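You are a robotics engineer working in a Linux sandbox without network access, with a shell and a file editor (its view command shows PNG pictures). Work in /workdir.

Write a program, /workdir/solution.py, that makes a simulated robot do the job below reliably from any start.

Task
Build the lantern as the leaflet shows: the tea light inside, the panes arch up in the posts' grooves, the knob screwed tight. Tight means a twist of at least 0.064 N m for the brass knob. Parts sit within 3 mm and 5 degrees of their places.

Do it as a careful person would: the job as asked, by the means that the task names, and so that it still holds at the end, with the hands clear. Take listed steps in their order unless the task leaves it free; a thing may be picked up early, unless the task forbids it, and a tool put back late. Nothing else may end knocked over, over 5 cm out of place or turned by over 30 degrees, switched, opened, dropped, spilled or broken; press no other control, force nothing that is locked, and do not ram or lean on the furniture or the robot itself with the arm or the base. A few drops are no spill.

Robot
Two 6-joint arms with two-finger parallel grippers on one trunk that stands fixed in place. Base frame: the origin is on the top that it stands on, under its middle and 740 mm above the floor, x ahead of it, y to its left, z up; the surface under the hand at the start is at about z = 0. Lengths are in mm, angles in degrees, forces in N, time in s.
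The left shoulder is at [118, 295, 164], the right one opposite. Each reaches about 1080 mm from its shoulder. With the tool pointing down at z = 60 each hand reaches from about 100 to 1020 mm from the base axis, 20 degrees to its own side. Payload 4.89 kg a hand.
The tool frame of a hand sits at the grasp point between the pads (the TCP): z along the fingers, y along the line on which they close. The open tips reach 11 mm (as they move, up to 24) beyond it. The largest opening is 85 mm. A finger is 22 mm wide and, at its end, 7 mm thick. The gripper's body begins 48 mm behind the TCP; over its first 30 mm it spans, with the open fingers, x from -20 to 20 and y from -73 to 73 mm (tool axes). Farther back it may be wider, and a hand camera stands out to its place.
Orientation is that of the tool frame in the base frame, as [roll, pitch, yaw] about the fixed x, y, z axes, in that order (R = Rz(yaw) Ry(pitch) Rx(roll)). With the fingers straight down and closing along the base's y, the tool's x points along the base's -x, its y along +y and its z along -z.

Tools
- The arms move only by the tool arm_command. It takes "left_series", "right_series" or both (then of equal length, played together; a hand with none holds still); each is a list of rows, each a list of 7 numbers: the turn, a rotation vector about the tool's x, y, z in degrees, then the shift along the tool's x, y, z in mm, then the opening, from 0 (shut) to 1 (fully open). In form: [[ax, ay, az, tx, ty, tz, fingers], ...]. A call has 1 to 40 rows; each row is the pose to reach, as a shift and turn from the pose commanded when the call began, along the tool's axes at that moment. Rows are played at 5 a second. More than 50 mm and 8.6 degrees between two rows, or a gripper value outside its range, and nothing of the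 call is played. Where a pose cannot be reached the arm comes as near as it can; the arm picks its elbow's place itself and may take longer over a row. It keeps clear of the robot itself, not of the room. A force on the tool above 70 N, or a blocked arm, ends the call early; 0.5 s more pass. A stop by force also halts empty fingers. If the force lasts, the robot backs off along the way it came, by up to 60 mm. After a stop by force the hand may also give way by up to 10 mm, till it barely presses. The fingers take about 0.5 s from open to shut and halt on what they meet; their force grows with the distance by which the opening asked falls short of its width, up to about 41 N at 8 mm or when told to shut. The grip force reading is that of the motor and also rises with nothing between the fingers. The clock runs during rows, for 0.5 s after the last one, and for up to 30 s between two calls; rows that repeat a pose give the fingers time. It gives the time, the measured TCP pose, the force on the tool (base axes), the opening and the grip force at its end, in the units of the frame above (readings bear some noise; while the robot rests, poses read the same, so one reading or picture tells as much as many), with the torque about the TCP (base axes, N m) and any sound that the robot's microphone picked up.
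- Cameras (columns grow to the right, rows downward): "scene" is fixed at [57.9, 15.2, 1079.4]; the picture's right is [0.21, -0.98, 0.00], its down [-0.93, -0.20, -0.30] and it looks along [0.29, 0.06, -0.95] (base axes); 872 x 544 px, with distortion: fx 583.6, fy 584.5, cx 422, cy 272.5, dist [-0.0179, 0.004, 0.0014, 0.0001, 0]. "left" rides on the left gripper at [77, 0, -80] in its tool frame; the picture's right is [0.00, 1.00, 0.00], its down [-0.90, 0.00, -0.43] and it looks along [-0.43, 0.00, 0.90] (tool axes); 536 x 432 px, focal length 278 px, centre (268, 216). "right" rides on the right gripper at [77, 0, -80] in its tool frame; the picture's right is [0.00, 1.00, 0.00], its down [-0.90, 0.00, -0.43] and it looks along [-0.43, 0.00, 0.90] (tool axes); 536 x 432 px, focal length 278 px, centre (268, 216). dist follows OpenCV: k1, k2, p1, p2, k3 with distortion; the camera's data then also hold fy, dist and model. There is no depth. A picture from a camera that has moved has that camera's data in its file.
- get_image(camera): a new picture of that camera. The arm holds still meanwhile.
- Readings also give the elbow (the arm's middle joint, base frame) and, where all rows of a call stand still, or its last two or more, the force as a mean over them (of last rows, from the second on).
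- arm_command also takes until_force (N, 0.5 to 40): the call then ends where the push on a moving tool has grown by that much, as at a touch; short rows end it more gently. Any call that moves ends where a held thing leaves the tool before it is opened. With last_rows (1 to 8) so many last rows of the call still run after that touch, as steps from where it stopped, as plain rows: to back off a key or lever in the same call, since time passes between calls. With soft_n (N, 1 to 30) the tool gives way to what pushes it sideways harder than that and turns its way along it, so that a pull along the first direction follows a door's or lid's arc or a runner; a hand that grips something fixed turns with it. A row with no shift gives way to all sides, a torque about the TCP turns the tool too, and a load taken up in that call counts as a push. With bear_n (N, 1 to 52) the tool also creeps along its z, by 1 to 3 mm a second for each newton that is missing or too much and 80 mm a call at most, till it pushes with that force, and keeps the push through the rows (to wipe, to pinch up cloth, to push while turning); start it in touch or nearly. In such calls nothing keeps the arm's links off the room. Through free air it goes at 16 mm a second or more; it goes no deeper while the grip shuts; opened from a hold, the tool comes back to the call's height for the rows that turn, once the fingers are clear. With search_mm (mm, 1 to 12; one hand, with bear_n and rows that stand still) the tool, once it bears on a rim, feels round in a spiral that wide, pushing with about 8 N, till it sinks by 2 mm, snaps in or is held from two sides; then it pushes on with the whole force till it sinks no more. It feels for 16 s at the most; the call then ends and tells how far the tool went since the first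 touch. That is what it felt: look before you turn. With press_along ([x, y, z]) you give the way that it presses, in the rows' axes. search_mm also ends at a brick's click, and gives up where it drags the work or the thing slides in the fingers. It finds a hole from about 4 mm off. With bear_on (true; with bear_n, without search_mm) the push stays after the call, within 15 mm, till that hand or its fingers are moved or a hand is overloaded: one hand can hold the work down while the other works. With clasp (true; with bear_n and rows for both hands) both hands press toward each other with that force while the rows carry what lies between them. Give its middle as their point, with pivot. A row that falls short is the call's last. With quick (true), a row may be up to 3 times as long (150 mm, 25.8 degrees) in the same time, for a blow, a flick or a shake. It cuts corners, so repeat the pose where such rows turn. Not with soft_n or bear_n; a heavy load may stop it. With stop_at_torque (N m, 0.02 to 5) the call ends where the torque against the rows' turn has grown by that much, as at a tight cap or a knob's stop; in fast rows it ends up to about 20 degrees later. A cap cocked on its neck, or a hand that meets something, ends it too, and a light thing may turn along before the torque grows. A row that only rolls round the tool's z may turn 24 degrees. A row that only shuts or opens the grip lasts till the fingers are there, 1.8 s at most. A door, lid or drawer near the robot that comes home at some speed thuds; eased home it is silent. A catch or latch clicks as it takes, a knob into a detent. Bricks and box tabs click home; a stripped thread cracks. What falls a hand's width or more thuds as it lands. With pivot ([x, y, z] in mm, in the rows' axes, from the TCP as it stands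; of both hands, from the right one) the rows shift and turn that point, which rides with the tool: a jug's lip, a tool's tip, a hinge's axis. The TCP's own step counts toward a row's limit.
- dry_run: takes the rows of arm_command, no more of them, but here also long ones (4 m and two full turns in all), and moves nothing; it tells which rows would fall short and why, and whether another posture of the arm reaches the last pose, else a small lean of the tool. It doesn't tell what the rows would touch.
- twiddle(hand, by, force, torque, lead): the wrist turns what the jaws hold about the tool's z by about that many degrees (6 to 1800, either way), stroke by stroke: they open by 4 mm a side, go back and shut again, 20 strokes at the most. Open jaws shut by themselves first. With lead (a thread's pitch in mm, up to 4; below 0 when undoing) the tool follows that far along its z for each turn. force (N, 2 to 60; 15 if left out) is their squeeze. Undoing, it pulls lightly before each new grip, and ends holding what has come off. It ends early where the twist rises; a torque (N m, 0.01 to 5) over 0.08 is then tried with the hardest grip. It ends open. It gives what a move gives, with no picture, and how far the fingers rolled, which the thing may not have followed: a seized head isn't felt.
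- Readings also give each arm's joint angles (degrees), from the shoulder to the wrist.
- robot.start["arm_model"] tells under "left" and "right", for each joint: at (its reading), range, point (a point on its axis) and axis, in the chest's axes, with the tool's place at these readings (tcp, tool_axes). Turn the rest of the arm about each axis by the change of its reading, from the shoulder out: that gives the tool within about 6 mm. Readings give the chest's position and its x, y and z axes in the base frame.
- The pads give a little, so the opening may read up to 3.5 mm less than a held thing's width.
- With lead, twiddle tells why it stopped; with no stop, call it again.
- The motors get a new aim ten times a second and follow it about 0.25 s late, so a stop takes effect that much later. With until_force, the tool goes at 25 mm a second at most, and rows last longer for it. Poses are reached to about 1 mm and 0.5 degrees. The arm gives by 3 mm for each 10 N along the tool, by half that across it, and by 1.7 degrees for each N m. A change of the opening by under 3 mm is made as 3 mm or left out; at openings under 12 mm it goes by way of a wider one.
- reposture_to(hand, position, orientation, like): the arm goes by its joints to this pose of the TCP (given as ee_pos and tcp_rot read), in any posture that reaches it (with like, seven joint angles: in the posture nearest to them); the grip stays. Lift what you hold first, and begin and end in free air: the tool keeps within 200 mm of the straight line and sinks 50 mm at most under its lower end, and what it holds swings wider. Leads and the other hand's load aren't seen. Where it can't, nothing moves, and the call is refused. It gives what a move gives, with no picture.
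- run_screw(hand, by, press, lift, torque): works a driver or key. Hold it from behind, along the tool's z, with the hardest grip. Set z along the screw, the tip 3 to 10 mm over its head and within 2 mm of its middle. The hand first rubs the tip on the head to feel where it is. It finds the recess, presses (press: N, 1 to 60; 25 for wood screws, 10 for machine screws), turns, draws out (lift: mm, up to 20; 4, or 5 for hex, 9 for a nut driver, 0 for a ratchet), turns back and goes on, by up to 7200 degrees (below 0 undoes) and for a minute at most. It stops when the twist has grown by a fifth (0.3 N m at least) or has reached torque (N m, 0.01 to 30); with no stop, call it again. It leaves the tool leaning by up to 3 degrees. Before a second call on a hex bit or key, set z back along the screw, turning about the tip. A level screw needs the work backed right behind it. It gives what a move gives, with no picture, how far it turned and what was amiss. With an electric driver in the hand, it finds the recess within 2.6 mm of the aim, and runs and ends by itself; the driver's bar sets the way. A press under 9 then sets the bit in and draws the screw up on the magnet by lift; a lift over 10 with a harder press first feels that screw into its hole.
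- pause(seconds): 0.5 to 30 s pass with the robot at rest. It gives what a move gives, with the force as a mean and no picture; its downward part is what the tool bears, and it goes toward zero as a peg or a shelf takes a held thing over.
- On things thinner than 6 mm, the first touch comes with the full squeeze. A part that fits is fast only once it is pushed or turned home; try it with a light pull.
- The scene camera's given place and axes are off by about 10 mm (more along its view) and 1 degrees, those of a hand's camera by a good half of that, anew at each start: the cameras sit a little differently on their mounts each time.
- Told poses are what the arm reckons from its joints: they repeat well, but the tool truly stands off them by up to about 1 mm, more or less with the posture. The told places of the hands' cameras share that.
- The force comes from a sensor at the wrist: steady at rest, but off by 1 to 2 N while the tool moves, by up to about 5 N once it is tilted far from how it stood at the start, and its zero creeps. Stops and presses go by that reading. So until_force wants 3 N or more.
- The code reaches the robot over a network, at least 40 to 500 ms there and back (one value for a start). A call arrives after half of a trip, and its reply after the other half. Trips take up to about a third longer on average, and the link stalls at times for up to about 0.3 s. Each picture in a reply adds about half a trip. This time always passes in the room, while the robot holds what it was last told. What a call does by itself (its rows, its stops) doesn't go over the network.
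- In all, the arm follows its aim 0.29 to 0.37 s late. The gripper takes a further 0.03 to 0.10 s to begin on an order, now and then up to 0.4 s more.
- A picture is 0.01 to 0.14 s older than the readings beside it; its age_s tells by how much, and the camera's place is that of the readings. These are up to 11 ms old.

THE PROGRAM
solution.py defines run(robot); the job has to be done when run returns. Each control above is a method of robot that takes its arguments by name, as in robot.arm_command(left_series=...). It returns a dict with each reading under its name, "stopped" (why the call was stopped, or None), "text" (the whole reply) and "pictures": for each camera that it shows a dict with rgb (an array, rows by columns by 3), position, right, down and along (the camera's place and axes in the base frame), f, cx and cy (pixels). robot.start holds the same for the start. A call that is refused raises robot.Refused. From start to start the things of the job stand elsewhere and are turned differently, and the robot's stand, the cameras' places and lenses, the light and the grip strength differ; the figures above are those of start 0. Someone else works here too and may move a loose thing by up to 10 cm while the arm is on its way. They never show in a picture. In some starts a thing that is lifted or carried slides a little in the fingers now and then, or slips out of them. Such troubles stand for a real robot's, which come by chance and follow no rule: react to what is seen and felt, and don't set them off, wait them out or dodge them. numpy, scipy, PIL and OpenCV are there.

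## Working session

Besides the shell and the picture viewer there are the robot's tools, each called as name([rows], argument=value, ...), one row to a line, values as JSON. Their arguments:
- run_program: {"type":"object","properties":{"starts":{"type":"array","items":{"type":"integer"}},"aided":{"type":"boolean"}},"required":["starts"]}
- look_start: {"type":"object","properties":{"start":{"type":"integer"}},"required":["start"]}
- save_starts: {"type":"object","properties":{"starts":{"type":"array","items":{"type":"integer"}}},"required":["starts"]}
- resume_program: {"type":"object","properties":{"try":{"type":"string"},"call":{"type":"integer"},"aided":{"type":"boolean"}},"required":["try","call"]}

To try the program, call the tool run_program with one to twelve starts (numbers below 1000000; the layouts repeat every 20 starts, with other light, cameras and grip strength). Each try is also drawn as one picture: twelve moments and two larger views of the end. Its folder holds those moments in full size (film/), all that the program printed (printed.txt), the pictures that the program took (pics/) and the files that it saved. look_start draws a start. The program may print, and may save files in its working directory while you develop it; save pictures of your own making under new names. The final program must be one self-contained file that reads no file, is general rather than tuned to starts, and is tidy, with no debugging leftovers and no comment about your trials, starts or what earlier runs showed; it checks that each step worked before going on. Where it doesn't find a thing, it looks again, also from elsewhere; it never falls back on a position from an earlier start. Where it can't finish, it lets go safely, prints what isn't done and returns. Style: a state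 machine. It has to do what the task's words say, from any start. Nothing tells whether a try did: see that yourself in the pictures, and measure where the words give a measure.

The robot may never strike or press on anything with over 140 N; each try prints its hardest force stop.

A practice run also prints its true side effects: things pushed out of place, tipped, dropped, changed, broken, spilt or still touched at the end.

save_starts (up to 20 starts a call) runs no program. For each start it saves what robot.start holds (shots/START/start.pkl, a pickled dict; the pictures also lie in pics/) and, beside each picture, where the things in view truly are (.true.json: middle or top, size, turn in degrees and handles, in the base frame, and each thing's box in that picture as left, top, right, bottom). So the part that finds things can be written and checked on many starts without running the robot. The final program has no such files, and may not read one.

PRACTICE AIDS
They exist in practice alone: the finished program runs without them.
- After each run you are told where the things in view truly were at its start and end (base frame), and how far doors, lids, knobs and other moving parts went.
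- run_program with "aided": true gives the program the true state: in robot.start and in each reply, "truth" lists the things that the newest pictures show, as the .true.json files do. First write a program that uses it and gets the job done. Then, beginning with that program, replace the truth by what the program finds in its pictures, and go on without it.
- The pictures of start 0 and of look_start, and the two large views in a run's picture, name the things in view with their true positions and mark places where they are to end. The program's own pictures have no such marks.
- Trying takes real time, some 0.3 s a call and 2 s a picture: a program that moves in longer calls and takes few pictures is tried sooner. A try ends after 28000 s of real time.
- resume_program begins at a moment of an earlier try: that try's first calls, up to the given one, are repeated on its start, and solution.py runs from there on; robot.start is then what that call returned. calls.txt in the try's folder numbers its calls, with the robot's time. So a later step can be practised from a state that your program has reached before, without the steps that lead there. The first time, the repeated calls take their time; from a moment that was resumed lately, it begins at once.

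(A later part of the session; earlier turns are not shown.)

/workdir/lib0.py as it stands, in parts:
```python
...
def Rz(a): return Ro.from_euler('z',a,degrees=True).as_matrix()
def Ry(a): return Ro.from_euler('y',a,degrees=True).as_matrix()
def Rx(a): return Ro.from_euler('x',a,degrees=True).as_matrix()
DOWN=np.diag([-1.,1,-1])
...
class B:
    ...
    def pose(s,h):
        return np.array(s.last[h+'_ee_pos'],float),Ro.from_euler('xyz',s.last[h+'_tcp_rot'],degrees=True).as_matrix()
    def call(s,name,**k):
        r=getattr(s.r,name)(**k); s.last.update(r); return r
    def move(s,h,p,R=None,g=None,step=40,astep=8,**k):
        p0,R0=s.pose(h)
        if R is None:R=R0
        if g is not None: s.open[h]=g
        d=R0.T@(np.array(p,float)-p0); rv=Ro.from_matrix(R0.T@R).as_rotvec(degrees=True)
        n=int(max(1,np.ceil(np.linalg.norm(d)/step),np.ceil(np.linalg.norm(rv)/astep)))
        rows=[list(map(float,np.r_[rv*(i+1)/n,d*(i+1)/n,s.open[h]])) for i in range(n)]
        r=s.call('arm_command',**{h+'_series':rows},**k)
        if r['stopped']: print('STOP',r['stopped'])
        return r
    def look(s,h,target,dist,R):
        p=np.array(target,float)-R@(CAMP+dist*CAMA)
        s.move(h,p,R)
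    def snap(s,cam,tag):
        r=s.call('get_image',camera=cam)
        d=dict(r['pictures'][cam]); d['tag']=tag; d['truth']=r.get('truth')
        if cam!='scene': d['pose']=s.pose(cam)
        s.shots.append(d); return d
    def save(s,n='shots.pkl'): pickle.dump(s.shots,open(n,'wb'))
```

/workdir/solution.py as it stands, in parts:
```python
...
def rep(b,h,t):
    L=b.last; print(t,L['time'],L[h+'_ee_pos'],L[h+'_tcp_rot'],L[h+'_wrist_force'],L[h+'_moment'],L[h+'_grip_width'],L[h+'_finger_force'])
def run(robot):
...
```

View /workdir/v/parts.png

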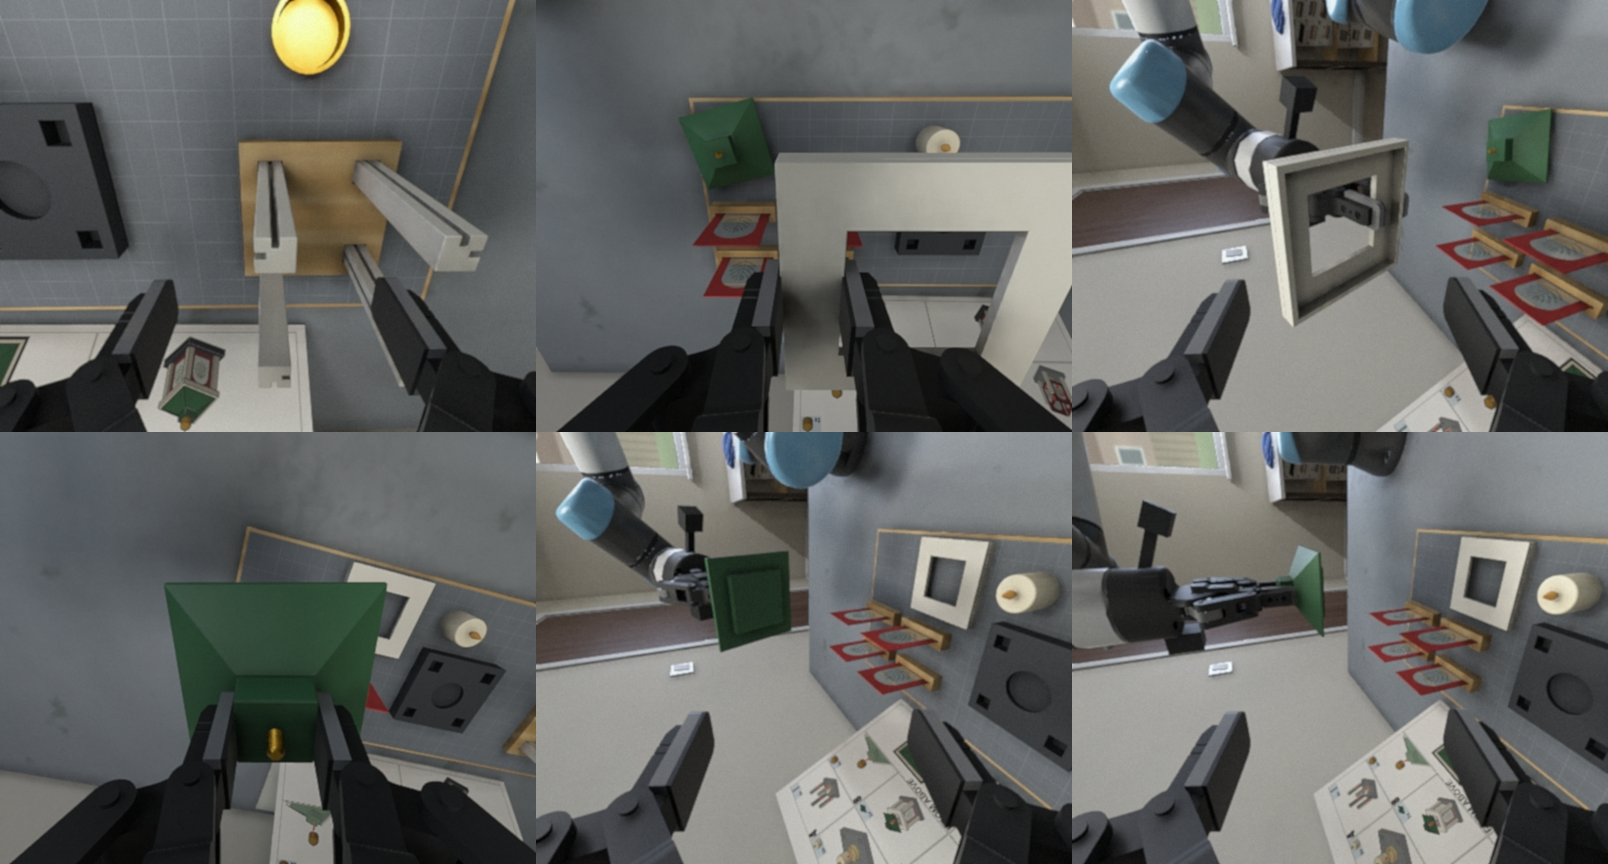

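```bash
cd /workdir && python3 -c "
import pickle,cv2,numpy as np
S=pickle.load(open('runs/003_start1/shots.pkl','rb'))
S2=pickle.load(open('runs/002_start1/shots.pkl','rb'))
def c(s,x,y,w,g=1.0):
    im=s['rgb'][y-w:y+w,x-w:x+w,::-1].astype(float)
    im=np.clip((im/255)**g*255,0,255).astype(np.uint8)
    return cv2.resize(im,(500,500),interpolation=cv2.INTER_CUBIC)
foot=[s for s in S2 if s['tag']=='foot'][0]
kn=[s for s in S2 if s['tag']=='knob'][0]
cv2.imwrite('v/parts.png',np.vstack([np.hstack([c(S[0],268,216,35),c(S[4],265,230,100),c(S[8],210,170,60,.5)]),np.hstack([c(S[9],225,160,55,.5),c(foot,235,180,70,.5),c(kn,275,195,30,.7)])]))
"
```

```text
(no output)
```

View /workdir/v/parts.png

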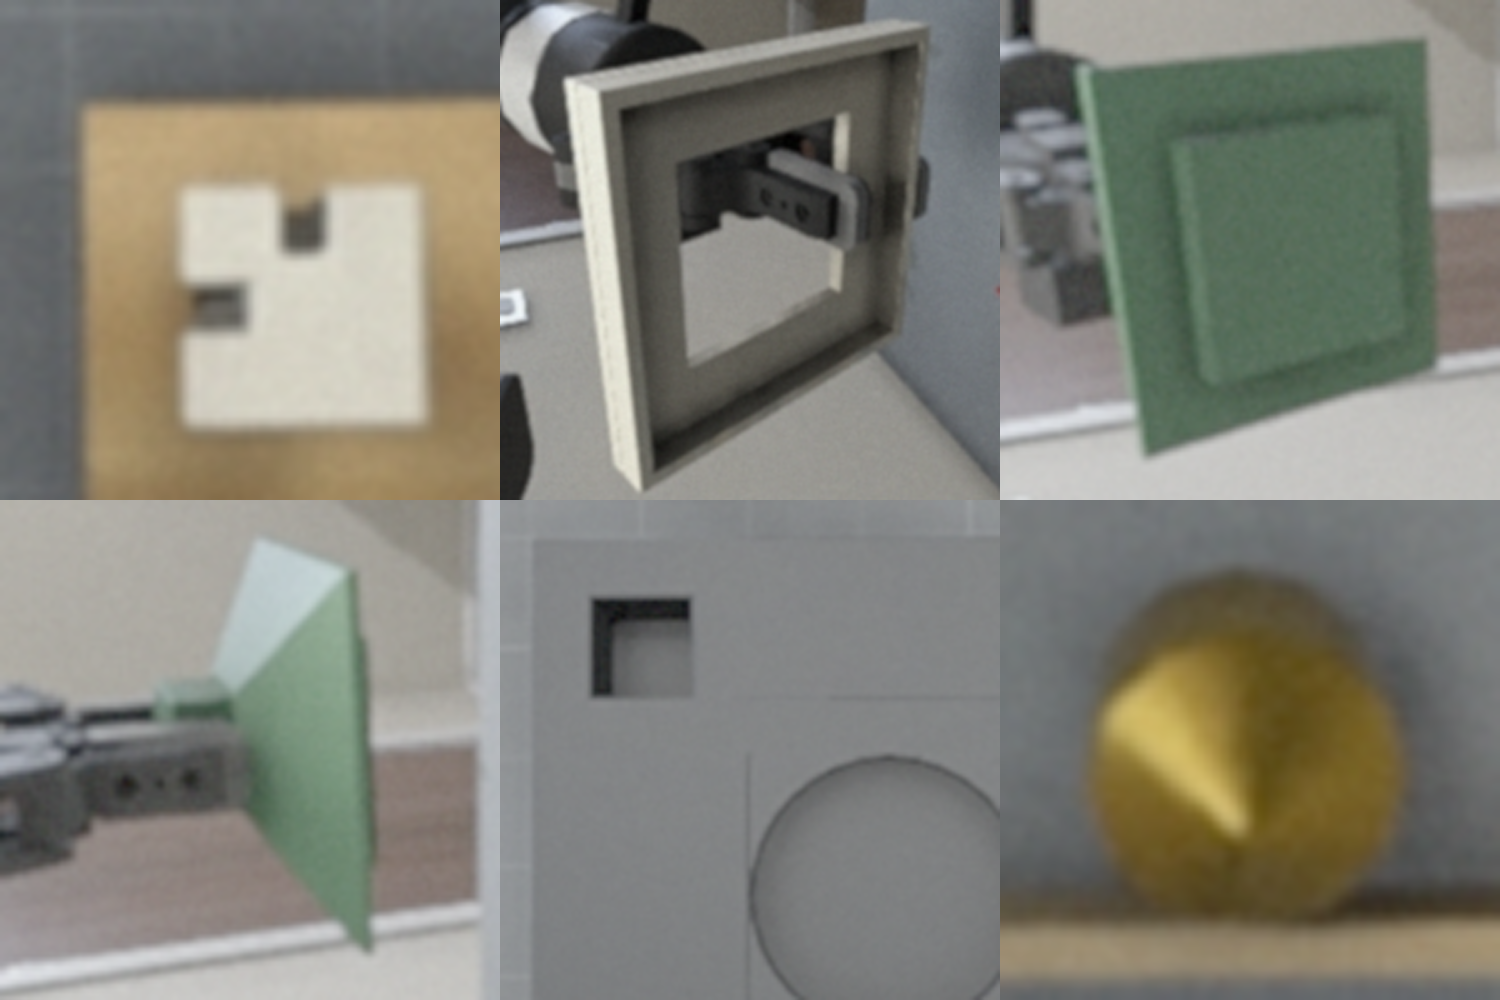

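```bash
cd /workdir && cat > body.py <<'EOF'
def grip(b,h,g,n=3):
    b.open[h]=g
    return b.call('arm_command',**{h+'_series':[[0,0,0,0,0,0,g]]*n})
def rep(b,h,t):
    L=b.last; print(t,L['time'],L[h+'_ee_pos'],L[h+'_tcp_rot'],L[h+'_wrist_force'],L[h+'_grip_width'])
def run(robot):
    b=B(robot)
    h='left'
    b.move('right',[450,-300,350],DOWN)
    b.move(h,[385,55,200],DOWN); rep(b,h,'mv')
    for i in range(2): b.call('pause',seconds=0.5); rep(b,h,'pause')
    for d in ([0.3,0,0],[0.3,0,0],[0.3,0,0],[-0.3,0,0],[-0.3,0,0],[0,0.3,0],[0,0.3,0],[0,-0.3,0],[0,-0.3,0],[0,0,10],[0,0,10],[0,0,-20],[0,0,0],[2,0,0],[-2,0,0],[0,2,0],[0,-2,0]):
        b.call('arm_command',left_series=[[0,0,0]+d+[1]]); rep(b,h,str(d))
    for d in ([0,0,10],[0,0,-10]):
        b.call('arm_command',left_series=[[0,0,0]+d+[1]],until_force=3); rep(b,h,'uf'+str(d))
    r=b.call('dry_run',left_series=[[0,0,100,0,0,0,1],[0,0,200,0,0,0,1],[0,0,0,-900,0,0,1]]); print(r)
    r=b.call('dry_run',left_series=[[0,0,0,200,260,150,1]]); print(r['text'])
    r=b.call('dry_run',left_series=[[0,0,0,-50,-300,-150,1]]); print(r['text'])
    r=b.call('dry_run',left_series=[[0,0,0,10,0,0,1]]); print(r['text'])
    for h in ('left','right'):
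        b.move(h,[385,55,160],DOWN)
        for yaw in (-120,-60,0,60,120,0):
            b.move(h,[385,55,130],Rz(yaw)@DOWN); b.snap(h,h+'cal')
        for p in ([425,105,130],[330,0,130],[340,100,200],[400,0,260]):
            b.move(h,p,DOWN); b.snap(h,h+'cal')
        for R in (Ry(25)@DOWN,Rx(25)@DOWN,Rx(-25)@DOWN,Ry(-20)@DOWN):
            b.look(h,[385,55,29],230,R); b.snap(h,h+'cal')
        b.move(h,[400,300 if h=='left' else -300,350],DOWN)
    b.move('left',[300,560,200],DOWN)
    for g in (85,70,55,40,25,12,0):
        grip(b,'left',g/85); b.snap('left','fing'); b.shots[-1]['w']=b.last['left_grip_width']
    b.save()
EOF
cat lib0.py body.py > solution.py
```

```text
(no output)
```

run_program(starts=[1], aided=true)

```text
start 1: the program ran to its end; ended at 119 s after 102 calls; force stops 0; side effects: none; picture: runs/004_start1/film.png
truly, at the start (base frame, mm): brass candle holder middle [289.0, 258.0, 19.0], turned 63.0 degrees; battery tea light middle [286.0, 22.0, 36.0], turned 119.0 degrees; grooved post middle [375.0, 305.0, 69.0], turned -90.0 degrees; grooved post middle [445.0, 305.0, 69.0], turned 0.0 degrees; grooved post middle [375.0, 235.0, 69.0], turned 0.0 degrees; grooved post middle [445.0, 235.0, 69.0], turned 180.0 degrees; stamped acetate pane middle [448.0, -110.0, 61.0], turned -90.0 degrees; stamped acetate pane middle [378.0, -110.0, 61.0], turned -90.0 degrees; stamped acetate pane middle [448.0, -220.0, 61.0], turned -90.0 degrees; stamped acetate pane middle [378.0, -220.0, 61.0], turned -90.0 degrees; square lantern frame middle [295.0, -90.0, 16.0], turned -90.0 degrees; lantern roof middle [291.0, -231.0, 38.0], turned 14.0 degrees; brass knob middle [220.0, 289.0, 13.0], turned 1.0 degrees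; lantern leaflet middle [635.0, 59.0, 133.0], turned -91.0 degrees; lantern foot middle [385.0, 55.0, 19.0], turned -90.0 degrees; lantern board middle [375.0, 55.0, 14.0], turned -90.0 degrees
truly, at the end (base frame, mm): brass candle holder middle [289.0, 258.0, 19.0], turned 63.0 degrees; battery tea light middle [286.0, 22.0, 36.0], turned 119.0 degrees; grooved post middle [375.0, 305.0, 69.0], turned -90.0 degrees; grooved post middle [445.0, 305.0, 69.0], turned 0.0 degrees; grooved post middle [375.0, 235.0, 69.0], turned 0.0 degrees; grooved post middle [445.0, 235.0, 69.0], turned 180.0 degrees; stamped acetate pane middle [448.0, -110.0, 61.0], turned -90.0 degrees; stamped acetate pane middle [378.0, -110.0, 61.0], turned -90.0 degrees; stamped acetate pane middle [448.0, -220.0, 61.0], turned -90.0 degrees; stamped acetate pane middle [378.0, -220.0, 61.0], turned -90.0 degrees; square lantern frame middle [295.0, -90.0, 16.0], turned -90.0 degrees; lantern roof middle [291.0, -231.0, 38.0], turned 14.0 degrees; brass knob middle [220.0, 289.0, 13.0], turned 1.0 degrees
ooved post', 'centre': [375.0, 305.0, 69.0], 'size': [16.0, 16.0, 120.0], 'yaw': -90.0, 'tilt': 0, 'foot_top_z': [9.0, 129.0]}, {'name': 'grooved post', 'centre': [445.0, 305.0, 69.0], 'size': [16.0, 16.0, 120.0], 'yaw': 0.0, 'tilt': 0, 'foot_top_z': [9.0, 129.0]}, {'name': 'grooved post', 'centre': [375.0, 235.0, 69.0], 'size': [16.0, 16.0, 120.0], 'yaw': 0.0, 'tilt': 0, 'foot_top_z': [9.0, 129.0]}, {'name': 'grooved post', 'centre': [445.0, 235.0, 69.0], 'size': [16.0, 16.0, 120.0], 'yaw': 180.0, 'tilt': 0, 'foot_top_z': [9.0, 129.0]}, {'name': 'stamped acetate pane', 'centre': [448.0, -110.0, 61.0], 'size': [72.0, 2.0, 104.0], 'yaw': -90.0, 'tilt': 2, 'foot_top_z': [9.0, 113.0]}, {'name':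 'stamped acetate pane', 'centre': [378.0, -110.0, 61.0], 'size': [72.0, 2.0, 104.0], 'yaw': -90.0, 'tilt': 2, 'foot_top_z': [9.0, 113.0]}, {'name': 'stamped acetate pane', 'centre': [448.0, -220.0, 61.0], 'size': [72.0, 2.0, 104.0], 'yaw': -90.0, 'tilt': 2, 'foot_top_z': [9.0, 113.0]}, {'name': 'stamped acetate pane', 'centre': [378.0, -220.0, 61.0], 'size': [72.0, 2.0, 104.0], 'yaw': -90.0, 'tilt': 2, 'foot_top_z': [9.0, 113.0]}, {'name': 'square lantern frame', 'centre': [295.0, -90.0, 16.0], 'size': [106.0, 106.0, 14.0], 'yaw': -90.0, 'tilt': 0, 'foot_top_z': [9.0, 23.0]}, {'name': 'lantern roof', 'centre': [291.0, -231.0, 38.0], 'size': [94.0, 94.0, 58.0], 'yaw': 14.0, 'tilt': 0, 'foot_top_z': [9.0, 67.0]}, {'name': 'brass knob', 'centre': [220.0, 289.0, 13.0], 'size': [24.0, 24.0, 26.0], 'yaw': 1.0, 'tilt': 0, 'foot_top_z': [0.0, 26.0]}, {'name': 'lantern foot', 'centre': [385.0, 55.0, 19.0], 'size': [116.0, 116.0, 20.0], 'yaw': -90.0, 'tilt': 0, 'foot_top_z': [9.0, 29.0]}, {'name': 'lantern board', 'centre': [375.0, 55.0, 14.0], 'size': [660.0, 280.0, 27.0], 'yaw': -90.0, 'tilt': 0, 'foot_top_z': [0.0, 27.0]}, {'name': 'lantern leaflet', 'centre': [635.0, 59.0, 133.0], 'size': [420.0, 193.0, 265.0], 'yaw': -91.0, 'tilt': 0, 'foot_top_z': [0.0, 265.0]}], 'pictures': {}}
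left hand would fall short: row 1 (row 1: the arm would meet the robot's body; short by 72.0 mm and 0.0 degrees; no clear posture reaches the last pose from here; it does with the tool turned by [21.0, 21.0, 0.0] degrees about the base axes)
left hand would fall short: row 1 (row 1: the arm would meet the other arm; short by 29.0 mm and 0.0 degrees; no clear posture reaches the last pose from here; it does with the tool turned by [-15.0, 0.0, 0.0] degrees about the base axes)
every row is in reach
```

```bash
cd /workdir; cut -c1-420 runs/004_start1/printed.txt | head -40
```

```text
mv 5.0 [384.8, 55.4, 199.8] [179.8, 0.0, 180.0] [0.8, -0.1, 0.1] 85.3
pause 6.1 [384.9, 55.4, 199.8] [-180.0, 0.0, 180.0] [0.6, 0.0, 0.0] 85.3
pause 7.3 [384.9, 55.4, 199.8] [-180.0, 0.0, 180.0] [1.0, -0.1, 0.2] 85.3
[0.3, 0, 0] 8.4 [384.9, 55.4, 199.8] [-180.0, 0.0, 180.0] [1.1, -0.1, 0.3] 85.3
[0.3, 0, 0] 9.4 [384.9, 55.4, 199.8] [-180.0, 0.0, 180.0] [1.0, -0.2, -0.3] 85.3
[0.3, 0, 0] 10.4 [384.0, 55.3, 199.9] [-180.0, 0.0, 180.0] [0.9, 0.3, -0.3] 85.3
[-0.3, 0, 0] 11.4 [384.8, 55.2, 199.7] [-180.0, 0.0, 180.0] [0.2, -0.2, -0.1] 85.3
[-0.3, 0, 0] 12.4 [384.8, 55.2, 199.6] [-180.0, 0.0, 180.0] [0.3, -0.1, -0.1] 85.3
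[0, 0.3, 0] 13.4 [384.8, 55.2, 199.6] [-180.0, 0.0, 180.0] [0.1, -0.3, -0.2] 85.3
[0, 0.3, 0] 14.4 [384.8, 55.2, 199.7] [-180.0, 0.0, 180.0] [0.3, -0.2, -0.1] 85.3
[0, -0.3, 0] 15.4 [384.8, 55.2, 199.7] [-180.0, 0.0, 180.0] [0.2, -0.3, 0.1] 85.3
[0, -0.3, 0] 16.4 [384.8, 55.2, 199.7] [-180.0, 0.0, 180.0] [0.3, -0.2, -0.1] 85.3
[0, 0, 10] 17.4 [384.7, 55.1, 190.4] [-180.0, 0.0, 180.0] [0.0, -0.4, 0.3] 85.3
[0, 0, 10] 18.4 [384.9, 55.3, 180.3] [-180.0, 0.0, 180.0] [0.2, -0.5, 0.1] 85.3
[0, 0, -20] 19.4 [384.4, 55.3, 200.1] [-180.0, 0.0, 180.0] [0.6, -0.6, 0.2] 85.3
[0, 0, 0] 20.4 [384.5, 55.3, 200.0] [-180.0, 0.0, 180.0] [0.7, -0.4, 0.1] 85.3
[2, 0, 0] 21.4 [382.7, 55.2, 199.7] [-180.0, 0.0, 180.0] [0.4, -0.6, 0.1] 85.3
[-2, 0, 0] 22.4 [384.9, 55.3, 200.1] [-180.0, 0.0, 180.0] [-0.1, -0.1, -0.5] 85.3
[0, 2, 0] 23.4 [385.0, 57.2, 200.0] [-180.0, 0.0, 180.0] [-0.3, -0.4, -0.1] 85.3
[0, -2, 0] 24.4 [384.7, 55.2, 199.8] [-180.0, 0.0, 180.0] [0.3, -0.5, 0.6] 85.3
uf[0, 0, 10] 25.6 [384.7, 55.3, 190.2] [-180.0, 0.0, 180.0] [0.6, -0.9, 1.3] 85.3
uf[0, 0, -10] 26.8 [384.7, 55.1, 200.0] [-180.0, 0.0, 180.0] [0.0, 0.4, -0.2] 85.3
{'stopped': None, 'text': 'left hand would fall short: row 3 (row 3: joint 3 at its end (1 is at the shoulder); short by 424.0 mm and 94.0 degrees; no clear posture reaches the last pose from here)', 'left hand would fall short': 'row 3 (row 3: joint 3 at its end (1 is at the shoulder); short by 424.0 mm and 94.0 degrees; no clear posture reaches the last pose from here)', 'truth': [{'name': 'brass candle holder', 'c
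left hand would fall short: row 1 (row 1: the arm would meet the robot's body; short by 72.0 mm and 0.0 degrees; no clear posture reaches the last pose from here; it does with the tool turned by [21.0, 21.0, 0.0] degrees about the base axes)
left hand would fall short: row 1 (row 1: the arm would meet the other arm; short by 29.0 mm and 0.0 degrees; no clear posture reaches the last pose from here; it does with the tool turned by [-15.0, 0.0, 0.0] degrees about the base axes)
every row is in reach
```

```bash
mkdir -p /workdir/src && cd /workdir && cat > src/a_geom.py <<'EOF'
import itertools

import cv2
import numpy as np
from scipy import ndimage
from scipy.spatial import ConvexHull, cKDTree
from scipy.spatial.transform import Rotation

# ------------------------------------------------------------------ geometry

X, Y, Z = np.eye(3)


def unit(v):
    v = np.asarray(v, float)
    return v / max(np.linalg.norm(v), 1e-12)


def turn(axis, degrees):
    return Rotation.from_rotvec(unit(axis) * np.radians(degrees)).as_matrix()


def pose(position=(0, 0, 0), axes=None):
    T = np.eye(4)
    T[:3, 3] = position
    if axes is not None:
        T[:3, :3] = axes
    return T


def spin(axis, degrees):
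    return pose(axes=turn(axis, degrees))


def shift(x, y, z):
    return pose((x, y, z))


def inv(T):
    return pose(-T[:3, :3].T @ T[:3, 3], T[:3, :3].T)


def apply(T, points):
    return np.asarray(points, float) @ T[:3, :3].T + T[:3, 3]


def rotvec(R):
    return Rotation.from_matrix(R[:3, :3]).as_rotvec(degrees=True)


def twist(x):
    """Pose from a shift (mm) and a rotation vector (degrees)."""
    return pose(x[:3], Rotation.from_rotvec(x[3:], degrees=True).as_matrix())


def wrap(angle, period=360.0):
    return (angle + period / 2) % period - period / 2


def swing(a, b):
    """The smallest rotation that takes direction a to direction b."""
    a, b = unit(a), unit(b)
    axis = np.cross(a, b)
    if np.linalg.norm(axis) < 1e-9:
        return np.eye(3) if a @ b > 0 else turn(np.cross(a, (0.3, 0.5, 0.8)), 180)
    return turn(axis, np.degrees(np.arctan2(np.linalg.norm(axis), a @ b)))


def lean(T):
    """Angle between a pose's z axis and the vertical."""
    return np.degrees(np.arccos(np.clip(T[2, 2], -1, 1)))


def heading(T):
    """Turn of a pose about the vertical, once its lean is taken out."""
    R = swing(T[:3, 2], Z) @ T[:3, :3]
    return np.degrees(np.arctan2(R[1, 0], R[0, 0]))


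def upright(position, yaw=0.0):
    return pose(position, turn(Z, yaw))


def gap(A, B):
    """Distance (mm) and angle (degrees) between two poses."""
    return np.linalg.norm(A[:3, 3] - B[:3, 3]), np.linalg.norm(rotvec(inv(A) @ B))


def square(side, z, at=(0, 0)):
    h = side / 2
    return np.array([(at[0] + a * h, at[1] + b * h, z) for a, b in ((1, 1), (-1, 1), (-1, -1), (1, -1))])


def circle(radius, z, n=36):
    a = np.arange(n) * 2 * np.pi / n
    return np.c_[radius * np.cos(a), radius * np.sin(a), np.full(n, float(z))]


class Solid:
    """A convex body, given by its corners."""

    def __init__(self, *corners):
        self.corners = np.vstack(corners).astype(float)
        self.planes = np.unique(np.round(ConvexHull(self.corners).equations, 5), axis=0)
        self.middle = (self.corners.min(0) + self.corners.max(0)) / 2
        self.radius = np.linalg.norm(self.corners - self.middle, axis=1).max()

    def distance(self, points):
        """A lower bound of the points' distance; below 0 inside."""
        return (points @ self.planes[:, :3].T + self.planes[:, 3]).max(1)

    def blocks(self, eye, points, grow):
        """Which of the sight lines from eye to points pass through the body."""
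        start = self.planes[:, :3] @ eye + self.planes[:, 3] - grow
        rate = (points - eye) @ self.planes[:, :3].T
        rate[np.abs(rate) < 1e-9] = 1e-9
        t = -start / rate
        enter = np.where(rate < 0, t, 0).max(1).clip(0)
        leave = np.where(rate > 0, t, 1).min(1).clip(None, 1)
        return enter < leave


def box(x0, x1, y0, y1, z0, z1):
    return Solid(list(itertools.product((x0, x1), (y0, y1), (z0, z1))))


def drum(r0, z0, r1, z1):
    return Solid(circle(r0, z0, 20), circle(r1, z1, 20))


def quarters(solid):
    return [Solid(apply(spin(Z, 90 * k), solid.corners)) for k in range(4)]


class Shape:
    """A part's solids, and the edges by which it is found in pictures.

    loops and lines are straight edges, rings are (radius, z), cones are
    (r0, z0, r1, z1) whose outlines depend on the view."""

    def __init__(self, solids, loops=(), lines=(), rings=(), cones=(), step=2.5):
        self.solids, self.cones, self.step = solids, cones, step
        lines = list(lines) + [(p[i - 1], p[i]) for p in loops for i in range(len(p))]
        self.fixed = [self._line(a, b) for a, b in lines]
        for radius, z in rings:
            points = circle(radius, z, max(12, int(2 * np.pi * radius / step)))
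            self.fixed.append((points, np.cross(Z, points) / radius))
        self.corners = np.vstack([s.corners for s in solids])

    def _line(self, a, b):
        a, b = np.asarray(a, float), np.asarray(b, float)
        n = max(1, int(np.linalg.norm(b - a) / self.step))
        return a + np.outer((np.arange(n) + 0.5) / n, b - a), np.tile(unit(b - a), (n, 1))

    def edges(self, eye):
        """Points on the edges, their directions and the numbers of their edges."""
        runs = list(self.fixed)
        for r0, z0, r1, z1 in self.cones:
            reach = (r0 + (r1 - r0) * (eye[2] - z0) / (z1 - z0)) / max(np.hypot(*eye[:2]), 1e-6)
            for side in (-1, 1) if abs(reach) < 1 else ():
                a = np.arctan2(eye[1], eye[0]) + side * np.arccos(reach)
                out = np.array([np.cos(a), np.sin(a), 0])
                runs.append(self._line(r0 * out + z0 * Z, r1 * out + z1 * Z))
        return (np.vstack([r[0] for r in runs]), np.vstack([r[1] for r in runs]),
                np.concatenate([np.full(len(r[0]), i) for i, r in enumerate(runs)]))


def hidden(things, eye, points, grow):
    """Which points are hidden from eye by things, a list of (solids, pose)."""
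    out = np.zeros(len(points), bool)
    for solids, T in things:
        local_eye, local = apply(inv(T), eye), apply(inv(T), points)
        for solid in solids:
            out |= solid.blocks(local_eye, local, grow)
    return out

EOF
cat > src/c_fit.py <<'EOF'
# ------------------------------------------------------------------ pictures


class View:
    """One picture with its camera; covers lists what the gripper hides in it."""

    def __init__(self, picture, mount=None, covers=()):
        self.rgb = np.ascontiguousarray(picture["rgb"][:, :, :3])
        self.smooth = cv2.GaussianBlur(self.rgb.astype(np.float32), (0, 0), 0.6)
        u, _, vt = np.linalg.svd(np.c_[picture["right"], picture["down"], picture["along"]])
        self.told = pose(picture["position"], u @ vt)
        self.camera = self.told if mount is None else self.told @ mount
        self.focal = np.array([picture["f"], picture.get("fy", picture["f"])], float)
        self.centre = np.array([picture["cx"], picture["cy"]], float) - 0.5
        self.dist = np.asarray(picture.get("dist", np.zeros(5)), float)
        self.size = np.array(self.rgb.shape[1::-1])
        self.covers = list(covers)

    def pixels(self, local):
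        """Pixels of points given in the camera's frame."""
        xy = local[..., :2] / np.maximum(local[..., 2:], 1e-3)
        if self.dist.any():
            k1, k2, p1, p2, k3 = self.dist[:5]
            x, y = xy[..., 0], xy[..., 1]
            r2 = np.minimum(x * x + y * y, 3.0)
            k = 1 + r2 * (k1 + r2 * (k2 + r2 * k3))
            xy = np.stack([x * k + 2 * p1 * x * y + p2 * (r2 + 2 * x * x),
                           y * k + p1 * (r2 + 2 * y * y) + 2 * p2 * x * y], -1)
        return xy * self.focal + self.centre

    def project(self, points):
        return self.pixels(apply(inv(self.camera), points))

    def inside(self, uv, margin=0):
        return ((uv >= margin) & (uv <= self.size - 1 - margin)).all(-1)

    def rays(self, uv):
        matrix = np.array([[self.focal[0], 0, self.centre[0]], [0, self.focal[1], self.centre[1]], [0, 0, 1]])
        xy = cv2.undistortPoints(np.asarray(uv, float).reshape(-1, 1, 2), matrix, self.dist)[:, 0]
        return np.c_[xy, np.ones(len(xy))] @ self.camera[:3, :3].T

    def on_level(self, uv, z):
        """Where the pixels' sight lines meet the level z."""
        rays, eye = self.rays(uv), self.camera[:3, 3]
        return eye + rays * ((z - eye[2]) / np.minimum(rays[:, 2:], -1e-3))

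    def sample(self, uv, image=None):
        image = self.smooth if image is None else image
        uv = np.asarray(uv, np.float32)
        flat = uv.reshape(-1, 2)
        grid = np.zeros((len(flat) // 1024 + 1, 1024, 2), np.float32)
        grid.reshape(-1, 2)[:len(flat)] = flat
        out = cv2.remap(image, grid, None, cv2.INTER_CUBIC, borderMode=cv2.BORDER_REPLICATE)
        return out.reshape((-1,) + image.shape[2:])[:len(flat)].reshape(uv.shape[:-1] + image.shape[2:])


class Loose:
    """A pose to be fitted. It may stray from its first guess by about sigma
    (mm along, degrees about the axes of frame); a sigma of 0 holds it."""

    def __init__(self, guess, sigma, frame=None, shape=None):
        self.guess, self.shape = guess, shape
        self.frame = guess if frame is None else frame
        self.sigma = np.maximum(np.asarray(sigma, float), 1e-4)
        self.x = np.zeros(6)
        self.seen = self.matched = 0
        self.spread = self.sigma

    @property
    def pose(self):
        return self.frame @ twist(self.x) @ inv(self.frame) @ self.guess

    @property
    def support(self):
        """The share of its visible edges that the pictures bear out."""
        return self.matched / max(self.seen, 1)

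    def motion(self, points):
        """How points that ride with the pose move with each unknown."""
        axes = self.frame[:3, :3]
        arm = points - apply(self.frame, self.x[:3])
        turning = np.cross(axes.T[None], arm[:, None]) * np.pi / 180
        return np.concatenate([np.broadcast_to(axes.T, turning.shape), turning], 1)


def visible_edges(view, camera, body, others):
    """Edge points of a body (in its frame) that show clearly, with pixels and normals."""
    T = body.pose
    eye = camera[:3, 3]
    points, along, number = body.shape.edges(apply(inv(T), eye))
    to_camera = inv(camera) @ T
    local = apply(to_camera, points)
    uv = view.pixels(local)
    step = view.pixels(apply(to_camera, points + 0.5 * along)) - uv
    length = np.linalg.norm(step, axis=1)
    keep = view.inside(uv, 4) & (local[:, 2] > 30) & (length * local[:, 2] > 0.08 * view.focal[0])
    world = apply(T, points)
    for things, grow in (([(body.shape.solids, T)], -0.15), (view.covers, 1.0), (others, 0.3)):
        keep[keep] = ~hidden(things, eye, world[keep], grow)
    step = step[keep] / length[keep, None]
    points, uv, number = points[keep], uv[keep], number[keep]
    normal = np.c_[-step[:, 1], step[:, 0]]
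    clear = np.ones(len(uv), bool)
    if len(uv) > 1:
        i, j = cKDTree(uv).query_pairs(6.0, output_type="ndarray").T
        twin = ((number[i] != number[j]) & (np.abs((normal[i] * normal[j]).sum(1)) > 0.9)
                & (np.abs(((uv[i] - uv[j]) * normal[i]).sum(1)) < 2.5))
        clear[i[twin]] = clear[j[twin]] = False
    return points[clear], uv[clear], normal[clear]


def edge_offsets(view, uv, normal, reach):
    """Along each normal, the offset and strength of the likeliest edge within reach."""
    s = np.arange(-reach - 1.5, reach + 1.6, 0.5)
    along = np.c_[normal[:, 1], -normal[:, 0]]
    line = uv[:, None] + s[None, :, None] * normal[:, None]
    colour = sum(view.sample(line + k * along[:, None]) for k in (-1.0, 0.0, 1.0)) / 3
    change = colour[:, 2:] - colour[:, :-2]
    slope = np.linalg.norm(change, axis=2) / np.sqrt(3)
    noise = 0.9 + 0.012 * colour[:, 2:-2].mean(2)
    mid, before, after = slope[:, 1:-1], slope[:, :-2], slope[:, 2:]
    peak = (mid >= before) & (mid > after) & (mid > noise)
    place = s[2:-2] + 0.25 * (before - after) / np.minimum(before - 2 * mid + after, -1e-6)
    merit = np.where(peak, (mid - 0.5 * noise).clip(0) ** 0.7 * np.exp(-0.5 * (s[2:-2] / (0.6 * reach)) ** 2), 0)
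    best = (np.arange(len(uv)), merit.argmax(1))
    return np.where(peak[best], place[best], 0), np.where(peak[best], mid[best] / noise[best], 0)


def fit(views, bodies, others=(), reaches=(8, 5, 3, 2), cameras=None):
    """Move the bodies till their edges lie on those in the views.

    cameras gives for each view the loose corrections (in its own frame) of its camera."""
    cameras = cameras or [[] for _ in views]
    unknowns = list(dict.fromkeys(list(bodies) + [c for cs in cameras for c in cs]))
    column = {u: slice(6 * i, 6 * i + 6) for i, u in enumerate(unknowns)}
    prior = np.concatenate([u.sigma for u in unknowns]) ** -2.0

    def camera_of(k):
        T = views[k].camera
        for correction in cameras[k]:
            T = T @ correction.pose
        return T

    for reach in reaches:
        found = []
        for k, view in enumerate(views):
            for body in bodies:
                rest = list(others) + [(b.shape.solids, b.pose) for b in bodies if b is not body]
                points, uv, normal = visible_edges(view, camera_of(k), body, rest)
                if len(points):
                    offset, strength = edge_offsets(view, uv, normal, reach)
                    found.append((k, body, points, uv + offset[:, None] * normal, normal, strength))
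        for scale in np.maximum(reach * np.array([0.5, 0.35, 0.2, 0.15]), 0.35):
            matrix = np.diag(prior)
            vector = -prior * np.concatenate([u.x for u in unknowns])
            for body in bodies:
                body.seen = body.matched = 0
            for k, body, points, target, normal, strength in found:
                camera, world = camera_of(k), apply(body.pose, points)
                local = apply(inv(camera), world)
                miss = ((target - views[k].pixels(local)) * normal).sum(1)
                pull = normal * views[k].focal / local[:, 2:]
                pull = np.c_[pull, -(pull * local[:, :2]).sum(1) / local[:, 2]]
                rows = np.zeros((len(points), len(prior)))
                rows[:, column[body]] = np.einsum("nij,nj->ni", body.motion(world), pull @ camera[:3, :3].T)
                for correction in cameras[k]:
                    rows[:, column[correction]] = -np.einsum("nij,nj->ni", correction.motion(local), pull)
                weight = (strength / 6).clip(0, 1) ** 2 / (1 + (miss / scale) ** 2) ** 2 / 0.5 ** 2
                matrix = matrix + rows.T @ (rows * weight[:, None])
                vector = vector + rows.T @ (weight * miss)
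                body.seen += len(points)
                body.matched += int(((strength > 1.5) & (np.abs(miss) < 0.8)).sum())
            change = np.linalg.solve(matrix, vector)
            for u in unknowns:
                u.x = u.x + change[column[u]]
    spread = np.sqrt(np.diag(np.linalg.inv(matrix)))
    for u in unknowns:
        u.spread = spread[column[u]]

EOF
cat > dev.py <<'EOF'
import glob,pickle,json,sys,time
for f in sorted(glob.glob('/workdir/src/[a-y]_*.py')): exec(compile(open(f).read(),f,'exec'))
np.set_printoptions(precision=2,suppress=True,linewidth=170)
def draw(view,bodies,camera=None,k=2,crop=None,others=(),gamma=0.7,res=True):
    camera=view.camera if camera is None else camera
    im=(255*(view.rgb[:,:,::-1]/255.)**gamma).astype(np.uint8)
    im=cv2.resize(im,None,fx=k,fy=k,interpolation=cv2.INTER_CUBIC)
    al=[]
    for b in bodies:
        rest=list(others)+[(o.shape.solids,o.pose) for o in bodies if o is not b]
        p,uv,n=visible_edges(view,camera,b,rest)
        if not len(p): continue
        off,st=edge_offsets(view,uv,n,2)
        al.append(uv)
        for q,o,s in zip(uv,off,st):
            c=(0,255,0) if (s>1.5 and abs(o)<0.8) else (0,0,255)
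            cv2.circle(im,tuple(np.round(((q+.5)*k-.5)*16).astype(int)),16,c,-1,cv2.LINE_AA,4)
    if crop and al:
        al=np.vstack(al)*k; c=(al.min(0)+al.max(0))/2; w=max((al.max(0)-al.min(0)).max()/2*1.25,30)
        im=cv2.getRectSubPix(im,(int(2*w),int(2*w)),tuple(map(float,c))); im=cv2.resize(im,(crop,crop),interpolation=cv2.INTER_AREA if 2*w>crop else cv2.INTER_CUBIC)
    return im
def sheet(ims,cols,name):
    h=max(i.shape[0] for i in ims); w=max(i.shape[1] for i in ims)
    out=np.zeros((h*((len(ims)+cols-1)//cols),w*cols,3),np.uint8)
    for n,i in enumerate(ims): out[n//cols*h:n//cols*h+i.shape[0],n%cols*w:n%cols*w+i.shape[1]]=i
    cv2.imwrite('/workdir/v/'+name+'.png',out)
EOF
cat > t1.py <<'EOF'
from dev import *
S=pickle.load(open('runs/004_start1/shots.pkl','rb'))
def foot(sock=16.6,rec=22.6,side=116):
    return Shape([box(-58,58,-58,58,-20,0)],loops=[square(side,0),square(side,-20)]+[square(sock,0,(a,b)) for a in(-40,40) for b in (-40,40)],rings=[(rec,0)])
for h in('left','right'):
    sh=[s for s in S if s['tag']==h+'cal']
    for s in sh[:3]:
        m=inv(pose(*s['pose']))@View(s).told; print(m[:3,3],rotvec(m))
    views=[]; 
    for s in sh:
        T=pose(*s['pose'])
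        views.append(View(s,covers=[([box(-14,14,40,80,-80,14),box(-14,14,-80,-40,-80,14)],T)]))
    F=Loose(upright((385,55,29)),(5,5,1,0,0,2),shape=foot())
    mount=Loose(np.eye(4),(5,5,5,.7,.7,.7))
    wob=[Loose(np.eye(4),(.3,.3,.3,.05,.05,.05)) for v in views]
    t=time.time()
    fit(views,[F],cameras=[[mount,w] for w in wob],reaches=(14,10,7,5,3,2,2))
    print(h,time.time()-t,F.x,F.support,mount.x,mount.spread)
    for v,w in zip(views,wob):
        f=Loose(F.pose,(5,5,5,0,0,2),shape=foot()); v.camera=v.told@mount.pose
        fit([v],[f],reaches=(3,2,2)); print(w.x,f.x,f.support,f.seen)
    if h=='left':
        sheet([draw(v,[F],v.camera@w.pose,k=3,crop=400) for v,w in zip(views,wob)][:8],4,'a')
        pickle.dump(mount.pose,open('v/mount.pkl','wb'))
EOF
python3 t1.py
```

```text
[ 77.23  -0.7  -80.16] [-19.95 -20.02  88.31]
[ 77.61  -0.13 -80.07] [-19.91 -19.96  88.33]
[ 77.42   0.87 -79.97] [-20.03 -19.91  88.43]
left 0.5873281955718994 [-0.55  0.98 -0.26  0.    0.   -0.01] 0.9379569667850428 [-3.95 -3.03 -5.57  0.19  0.56  0.57] [0.28 0.25 0.37 0.04 0.06 0.1 ]
[ 0.1  -0.07  0.16  0.01  0.01  0.02] [-0.09  0.14  0.35  0.    0.    0.07] 0.797945205479452 292
[-0.01  0.02  0.15 -0.01  0.   -0.01] [-0.1   0.14  0.21  0.    0.   -0.04] 0.9351535836177475 293
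[-0.09  0.03  0.11  0.01 -0.02 -0.01] [-0.06  0.16  0.13  0.   -0.    0.01] 0.9685863874345549 382
[-0.26 -0.06  0.24  0.01 -0.02 -0.01] [-0.31  0.14  0.35  0.   -0.   -0.03] 0.9570200573065902 349
[-0.03 -0.06  0.23  0.01 -0.01 -0.01] [ 0.02 -0.13  0.44  0.    0.   -0.02] 0.9044368600682594 293
[ 0.02 -0.03  0.16  0.01 -0.01  0.01] [-0.03  0.02  0.22  0.   -0.    0.04] 0.9581151832460733 382
[ 0.15 -0.02  0.   -0.    0.01  0.01] [ 0.01 -0.19  0.01  0.    0.    0.02] 0.8898809523809523 336
[-0.27 -0.08 -0.43 -0.01 -0.02 -0.  ] [ 0.55  0.5  -0.83  0.   -0.   -0.06] 0.9703703703703703 270
[ 0.15  0.09 -0.05 -0.    0.02 -0.  ] [ 0.17 -0.39 -0.54  0.   -0.    0.06] 0.9573333333333334 375
[ 0.03  0.06  0.05 -0.01  0.   -0.  ] [-0.19 -0.09  0.2   0.   -0.   -0.02] 1.0 245
[ 0.17 -0.05  0.18  0.01  0.02  0.  ] [ 0.08 -0.25  0.37  0.   -0.    0.01] 0.9255952380952381 336
[ 0.16 -0.06 -0.35  0.01  0.02 -0.02] [ 0.3  -0.06 -0.49  0.    0.   -0.04] 0.9439252336448598 428
[ 0.03  0.08 -0.31 -0.01  0.    0.01] [ 0.06 -0.22 -0.4  -0.    0.    0.01] 0.9602803738317757 428
[-0.15  0.15 -0.17 -0.01 -0.01 -0.01] [ 0.06  0.22 -0.34  0.    0.   -0.02] 0.93717277486911 382
[ 76.66   0.36 -80.43] [-19.9  -20.05  88.31]
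[ 76.58  -0.17 -80.3 ] [-19.97 -19.98  88.32]
[ 76.66  -0.67 -80.83] [-19.99 -19.87  88.42]
right 0.5579602718353271 [-0.17 -0.46  0.67  0.    0.    0.02] 0.9638835776503081 [-1.43 -0.32  8.53  0.26 -0.68 -0.07] [0.23 0.24 0.37 0.03 0.06 0.1 ]
[ 0.12 -0.02  0.04  0.01  0.02  0.02] [-0.17  0.07  0.06 -0.    0.    0.06] 0.9829351535836177 293
[-0.02 -0.04  0.11 -0.    0.    0.  ] [0.   0.03 0.15 0.   0.   0.  ] 0.9590443686006825 293
[ 0.12 -0.14  0.04  0.   -0.    0.03] [ 0.12 -0.12  0.1   0.    0.    0.06] 0.9947643979057592 382
[ 0.02 -0.1   0.37  0.02 -0.    0.  ] [-0.01 -0.08  0.53  0.    0.    0.01] 0.9590443686006825 293
[-0.12 -0.14  0.2   0.03 -0.01  0.  ] [-0.16 -0.02  0.39  0.    0.    0.02] 0.9078498293515358 293
[-0.04  0.02  0.01  0.   -0.01 -0.02] [-0.01  0.06  0.01  0.   -0.   -0.03] 0.9973821989528796 382
[-0.05 -0.06  0.11 -0.   -0.01 -0.01] [-0.    0.09  0.15  0.    0.   -0.01] 0.8601190476190477 336
[ 0.06  0.14 -0.15 -0.01  0.01 -0.02] [-0.03 -0.12 -0.29  0.   -0.   -0.1 ] 0.9657320872274143 321
[ 0.18  0.08 -0.12  0.    0.01  0.01] [ 0.06 -0.3  -0.28  0.   -0.    0.06] 0.9476439790575916 382
[ 0.03  0.08  0.15 -0.01  0.   -0.  ] [-0.27 -0.11  0.38 -0.   -0.   -0.03] 1.0 245
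[-0.11 -0.02  0.21  0.   -0.01 -0.  ] [ 0.03  0.15  0.33 -0.    0.   -0.01] 0.9494047619047619 336
[ 0.02 -0.01 -0.33  0.01 -0.01 -0.02] [ 0.2   0.15 -0.3   0.   -0.   -0.04] 0.9789719626168224 428
[-0.1   0.08 -0.32 -0.01 -0.    0.01] [ 0.09 -0.06 -0.47 -0.   -0.    0.03] 0.9912023460410557 341
[-0.12  0.14 -0.29 -0.03 -0.   -0.01] [ 0.15  0.13 -0.49 -0.    0.   -0.07] 0.981675392670157 382
```

```bash
cd /workdir && cat > t2.py <<'EOF'
from dev import *
S=pickle.load(open('runs/004_start1/shots.pkl','rb'))
M=pickle.load(open('v/mount.pkl','rb'))
ims=[]
for s in [s for s in S if s['tag']=='fing']:
    v=View(s,M); T=pose(*s['pose']); w=s['w']/2
    im=cv2.resize((255*(v.rgb[:,:,::-1]/255.)**.5).astype(np.uint8),None,fx=2,fy=2,interpolation=cv2.INTER_CUBIC)
    # finger linkage: link 56 long
    tip=11+np.sqrt(57**2-(w-5.2)**2)-np.sqrt(57**2-(42.6-5.2)**2)
    print(s['w'],tip)
    for sg in(1,-1):
        c=np.array(list(itertools.product((-11,11),(sg*w,sg*(w+7)),(tip-37.5,tip))))
        uv=(v.project(apply(T,c))+.5)*2-.5
        for i in range(8):
            for j in range(i):
                if bin(i^j).count('1')==1 and sg==1: cv2.line(im,tuple(uv[i].round().astype(int)),tuple(uv[j].round().astype(int)),(0,255,0),1)
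    ims.append(im[450:,130:950])
sheet([ims[i] for i in(0,2,3,4,5,6)],2,'a')
EOF
python3 t2.py
```

```text
85.3 10.956475122217
70.6 16.39002575686478
55.1 20.421044141754585
40.3 22.9901063532687
25.2 24.503191687712004
12.2 24.97847810587389
0.0 24.74789525183401
```

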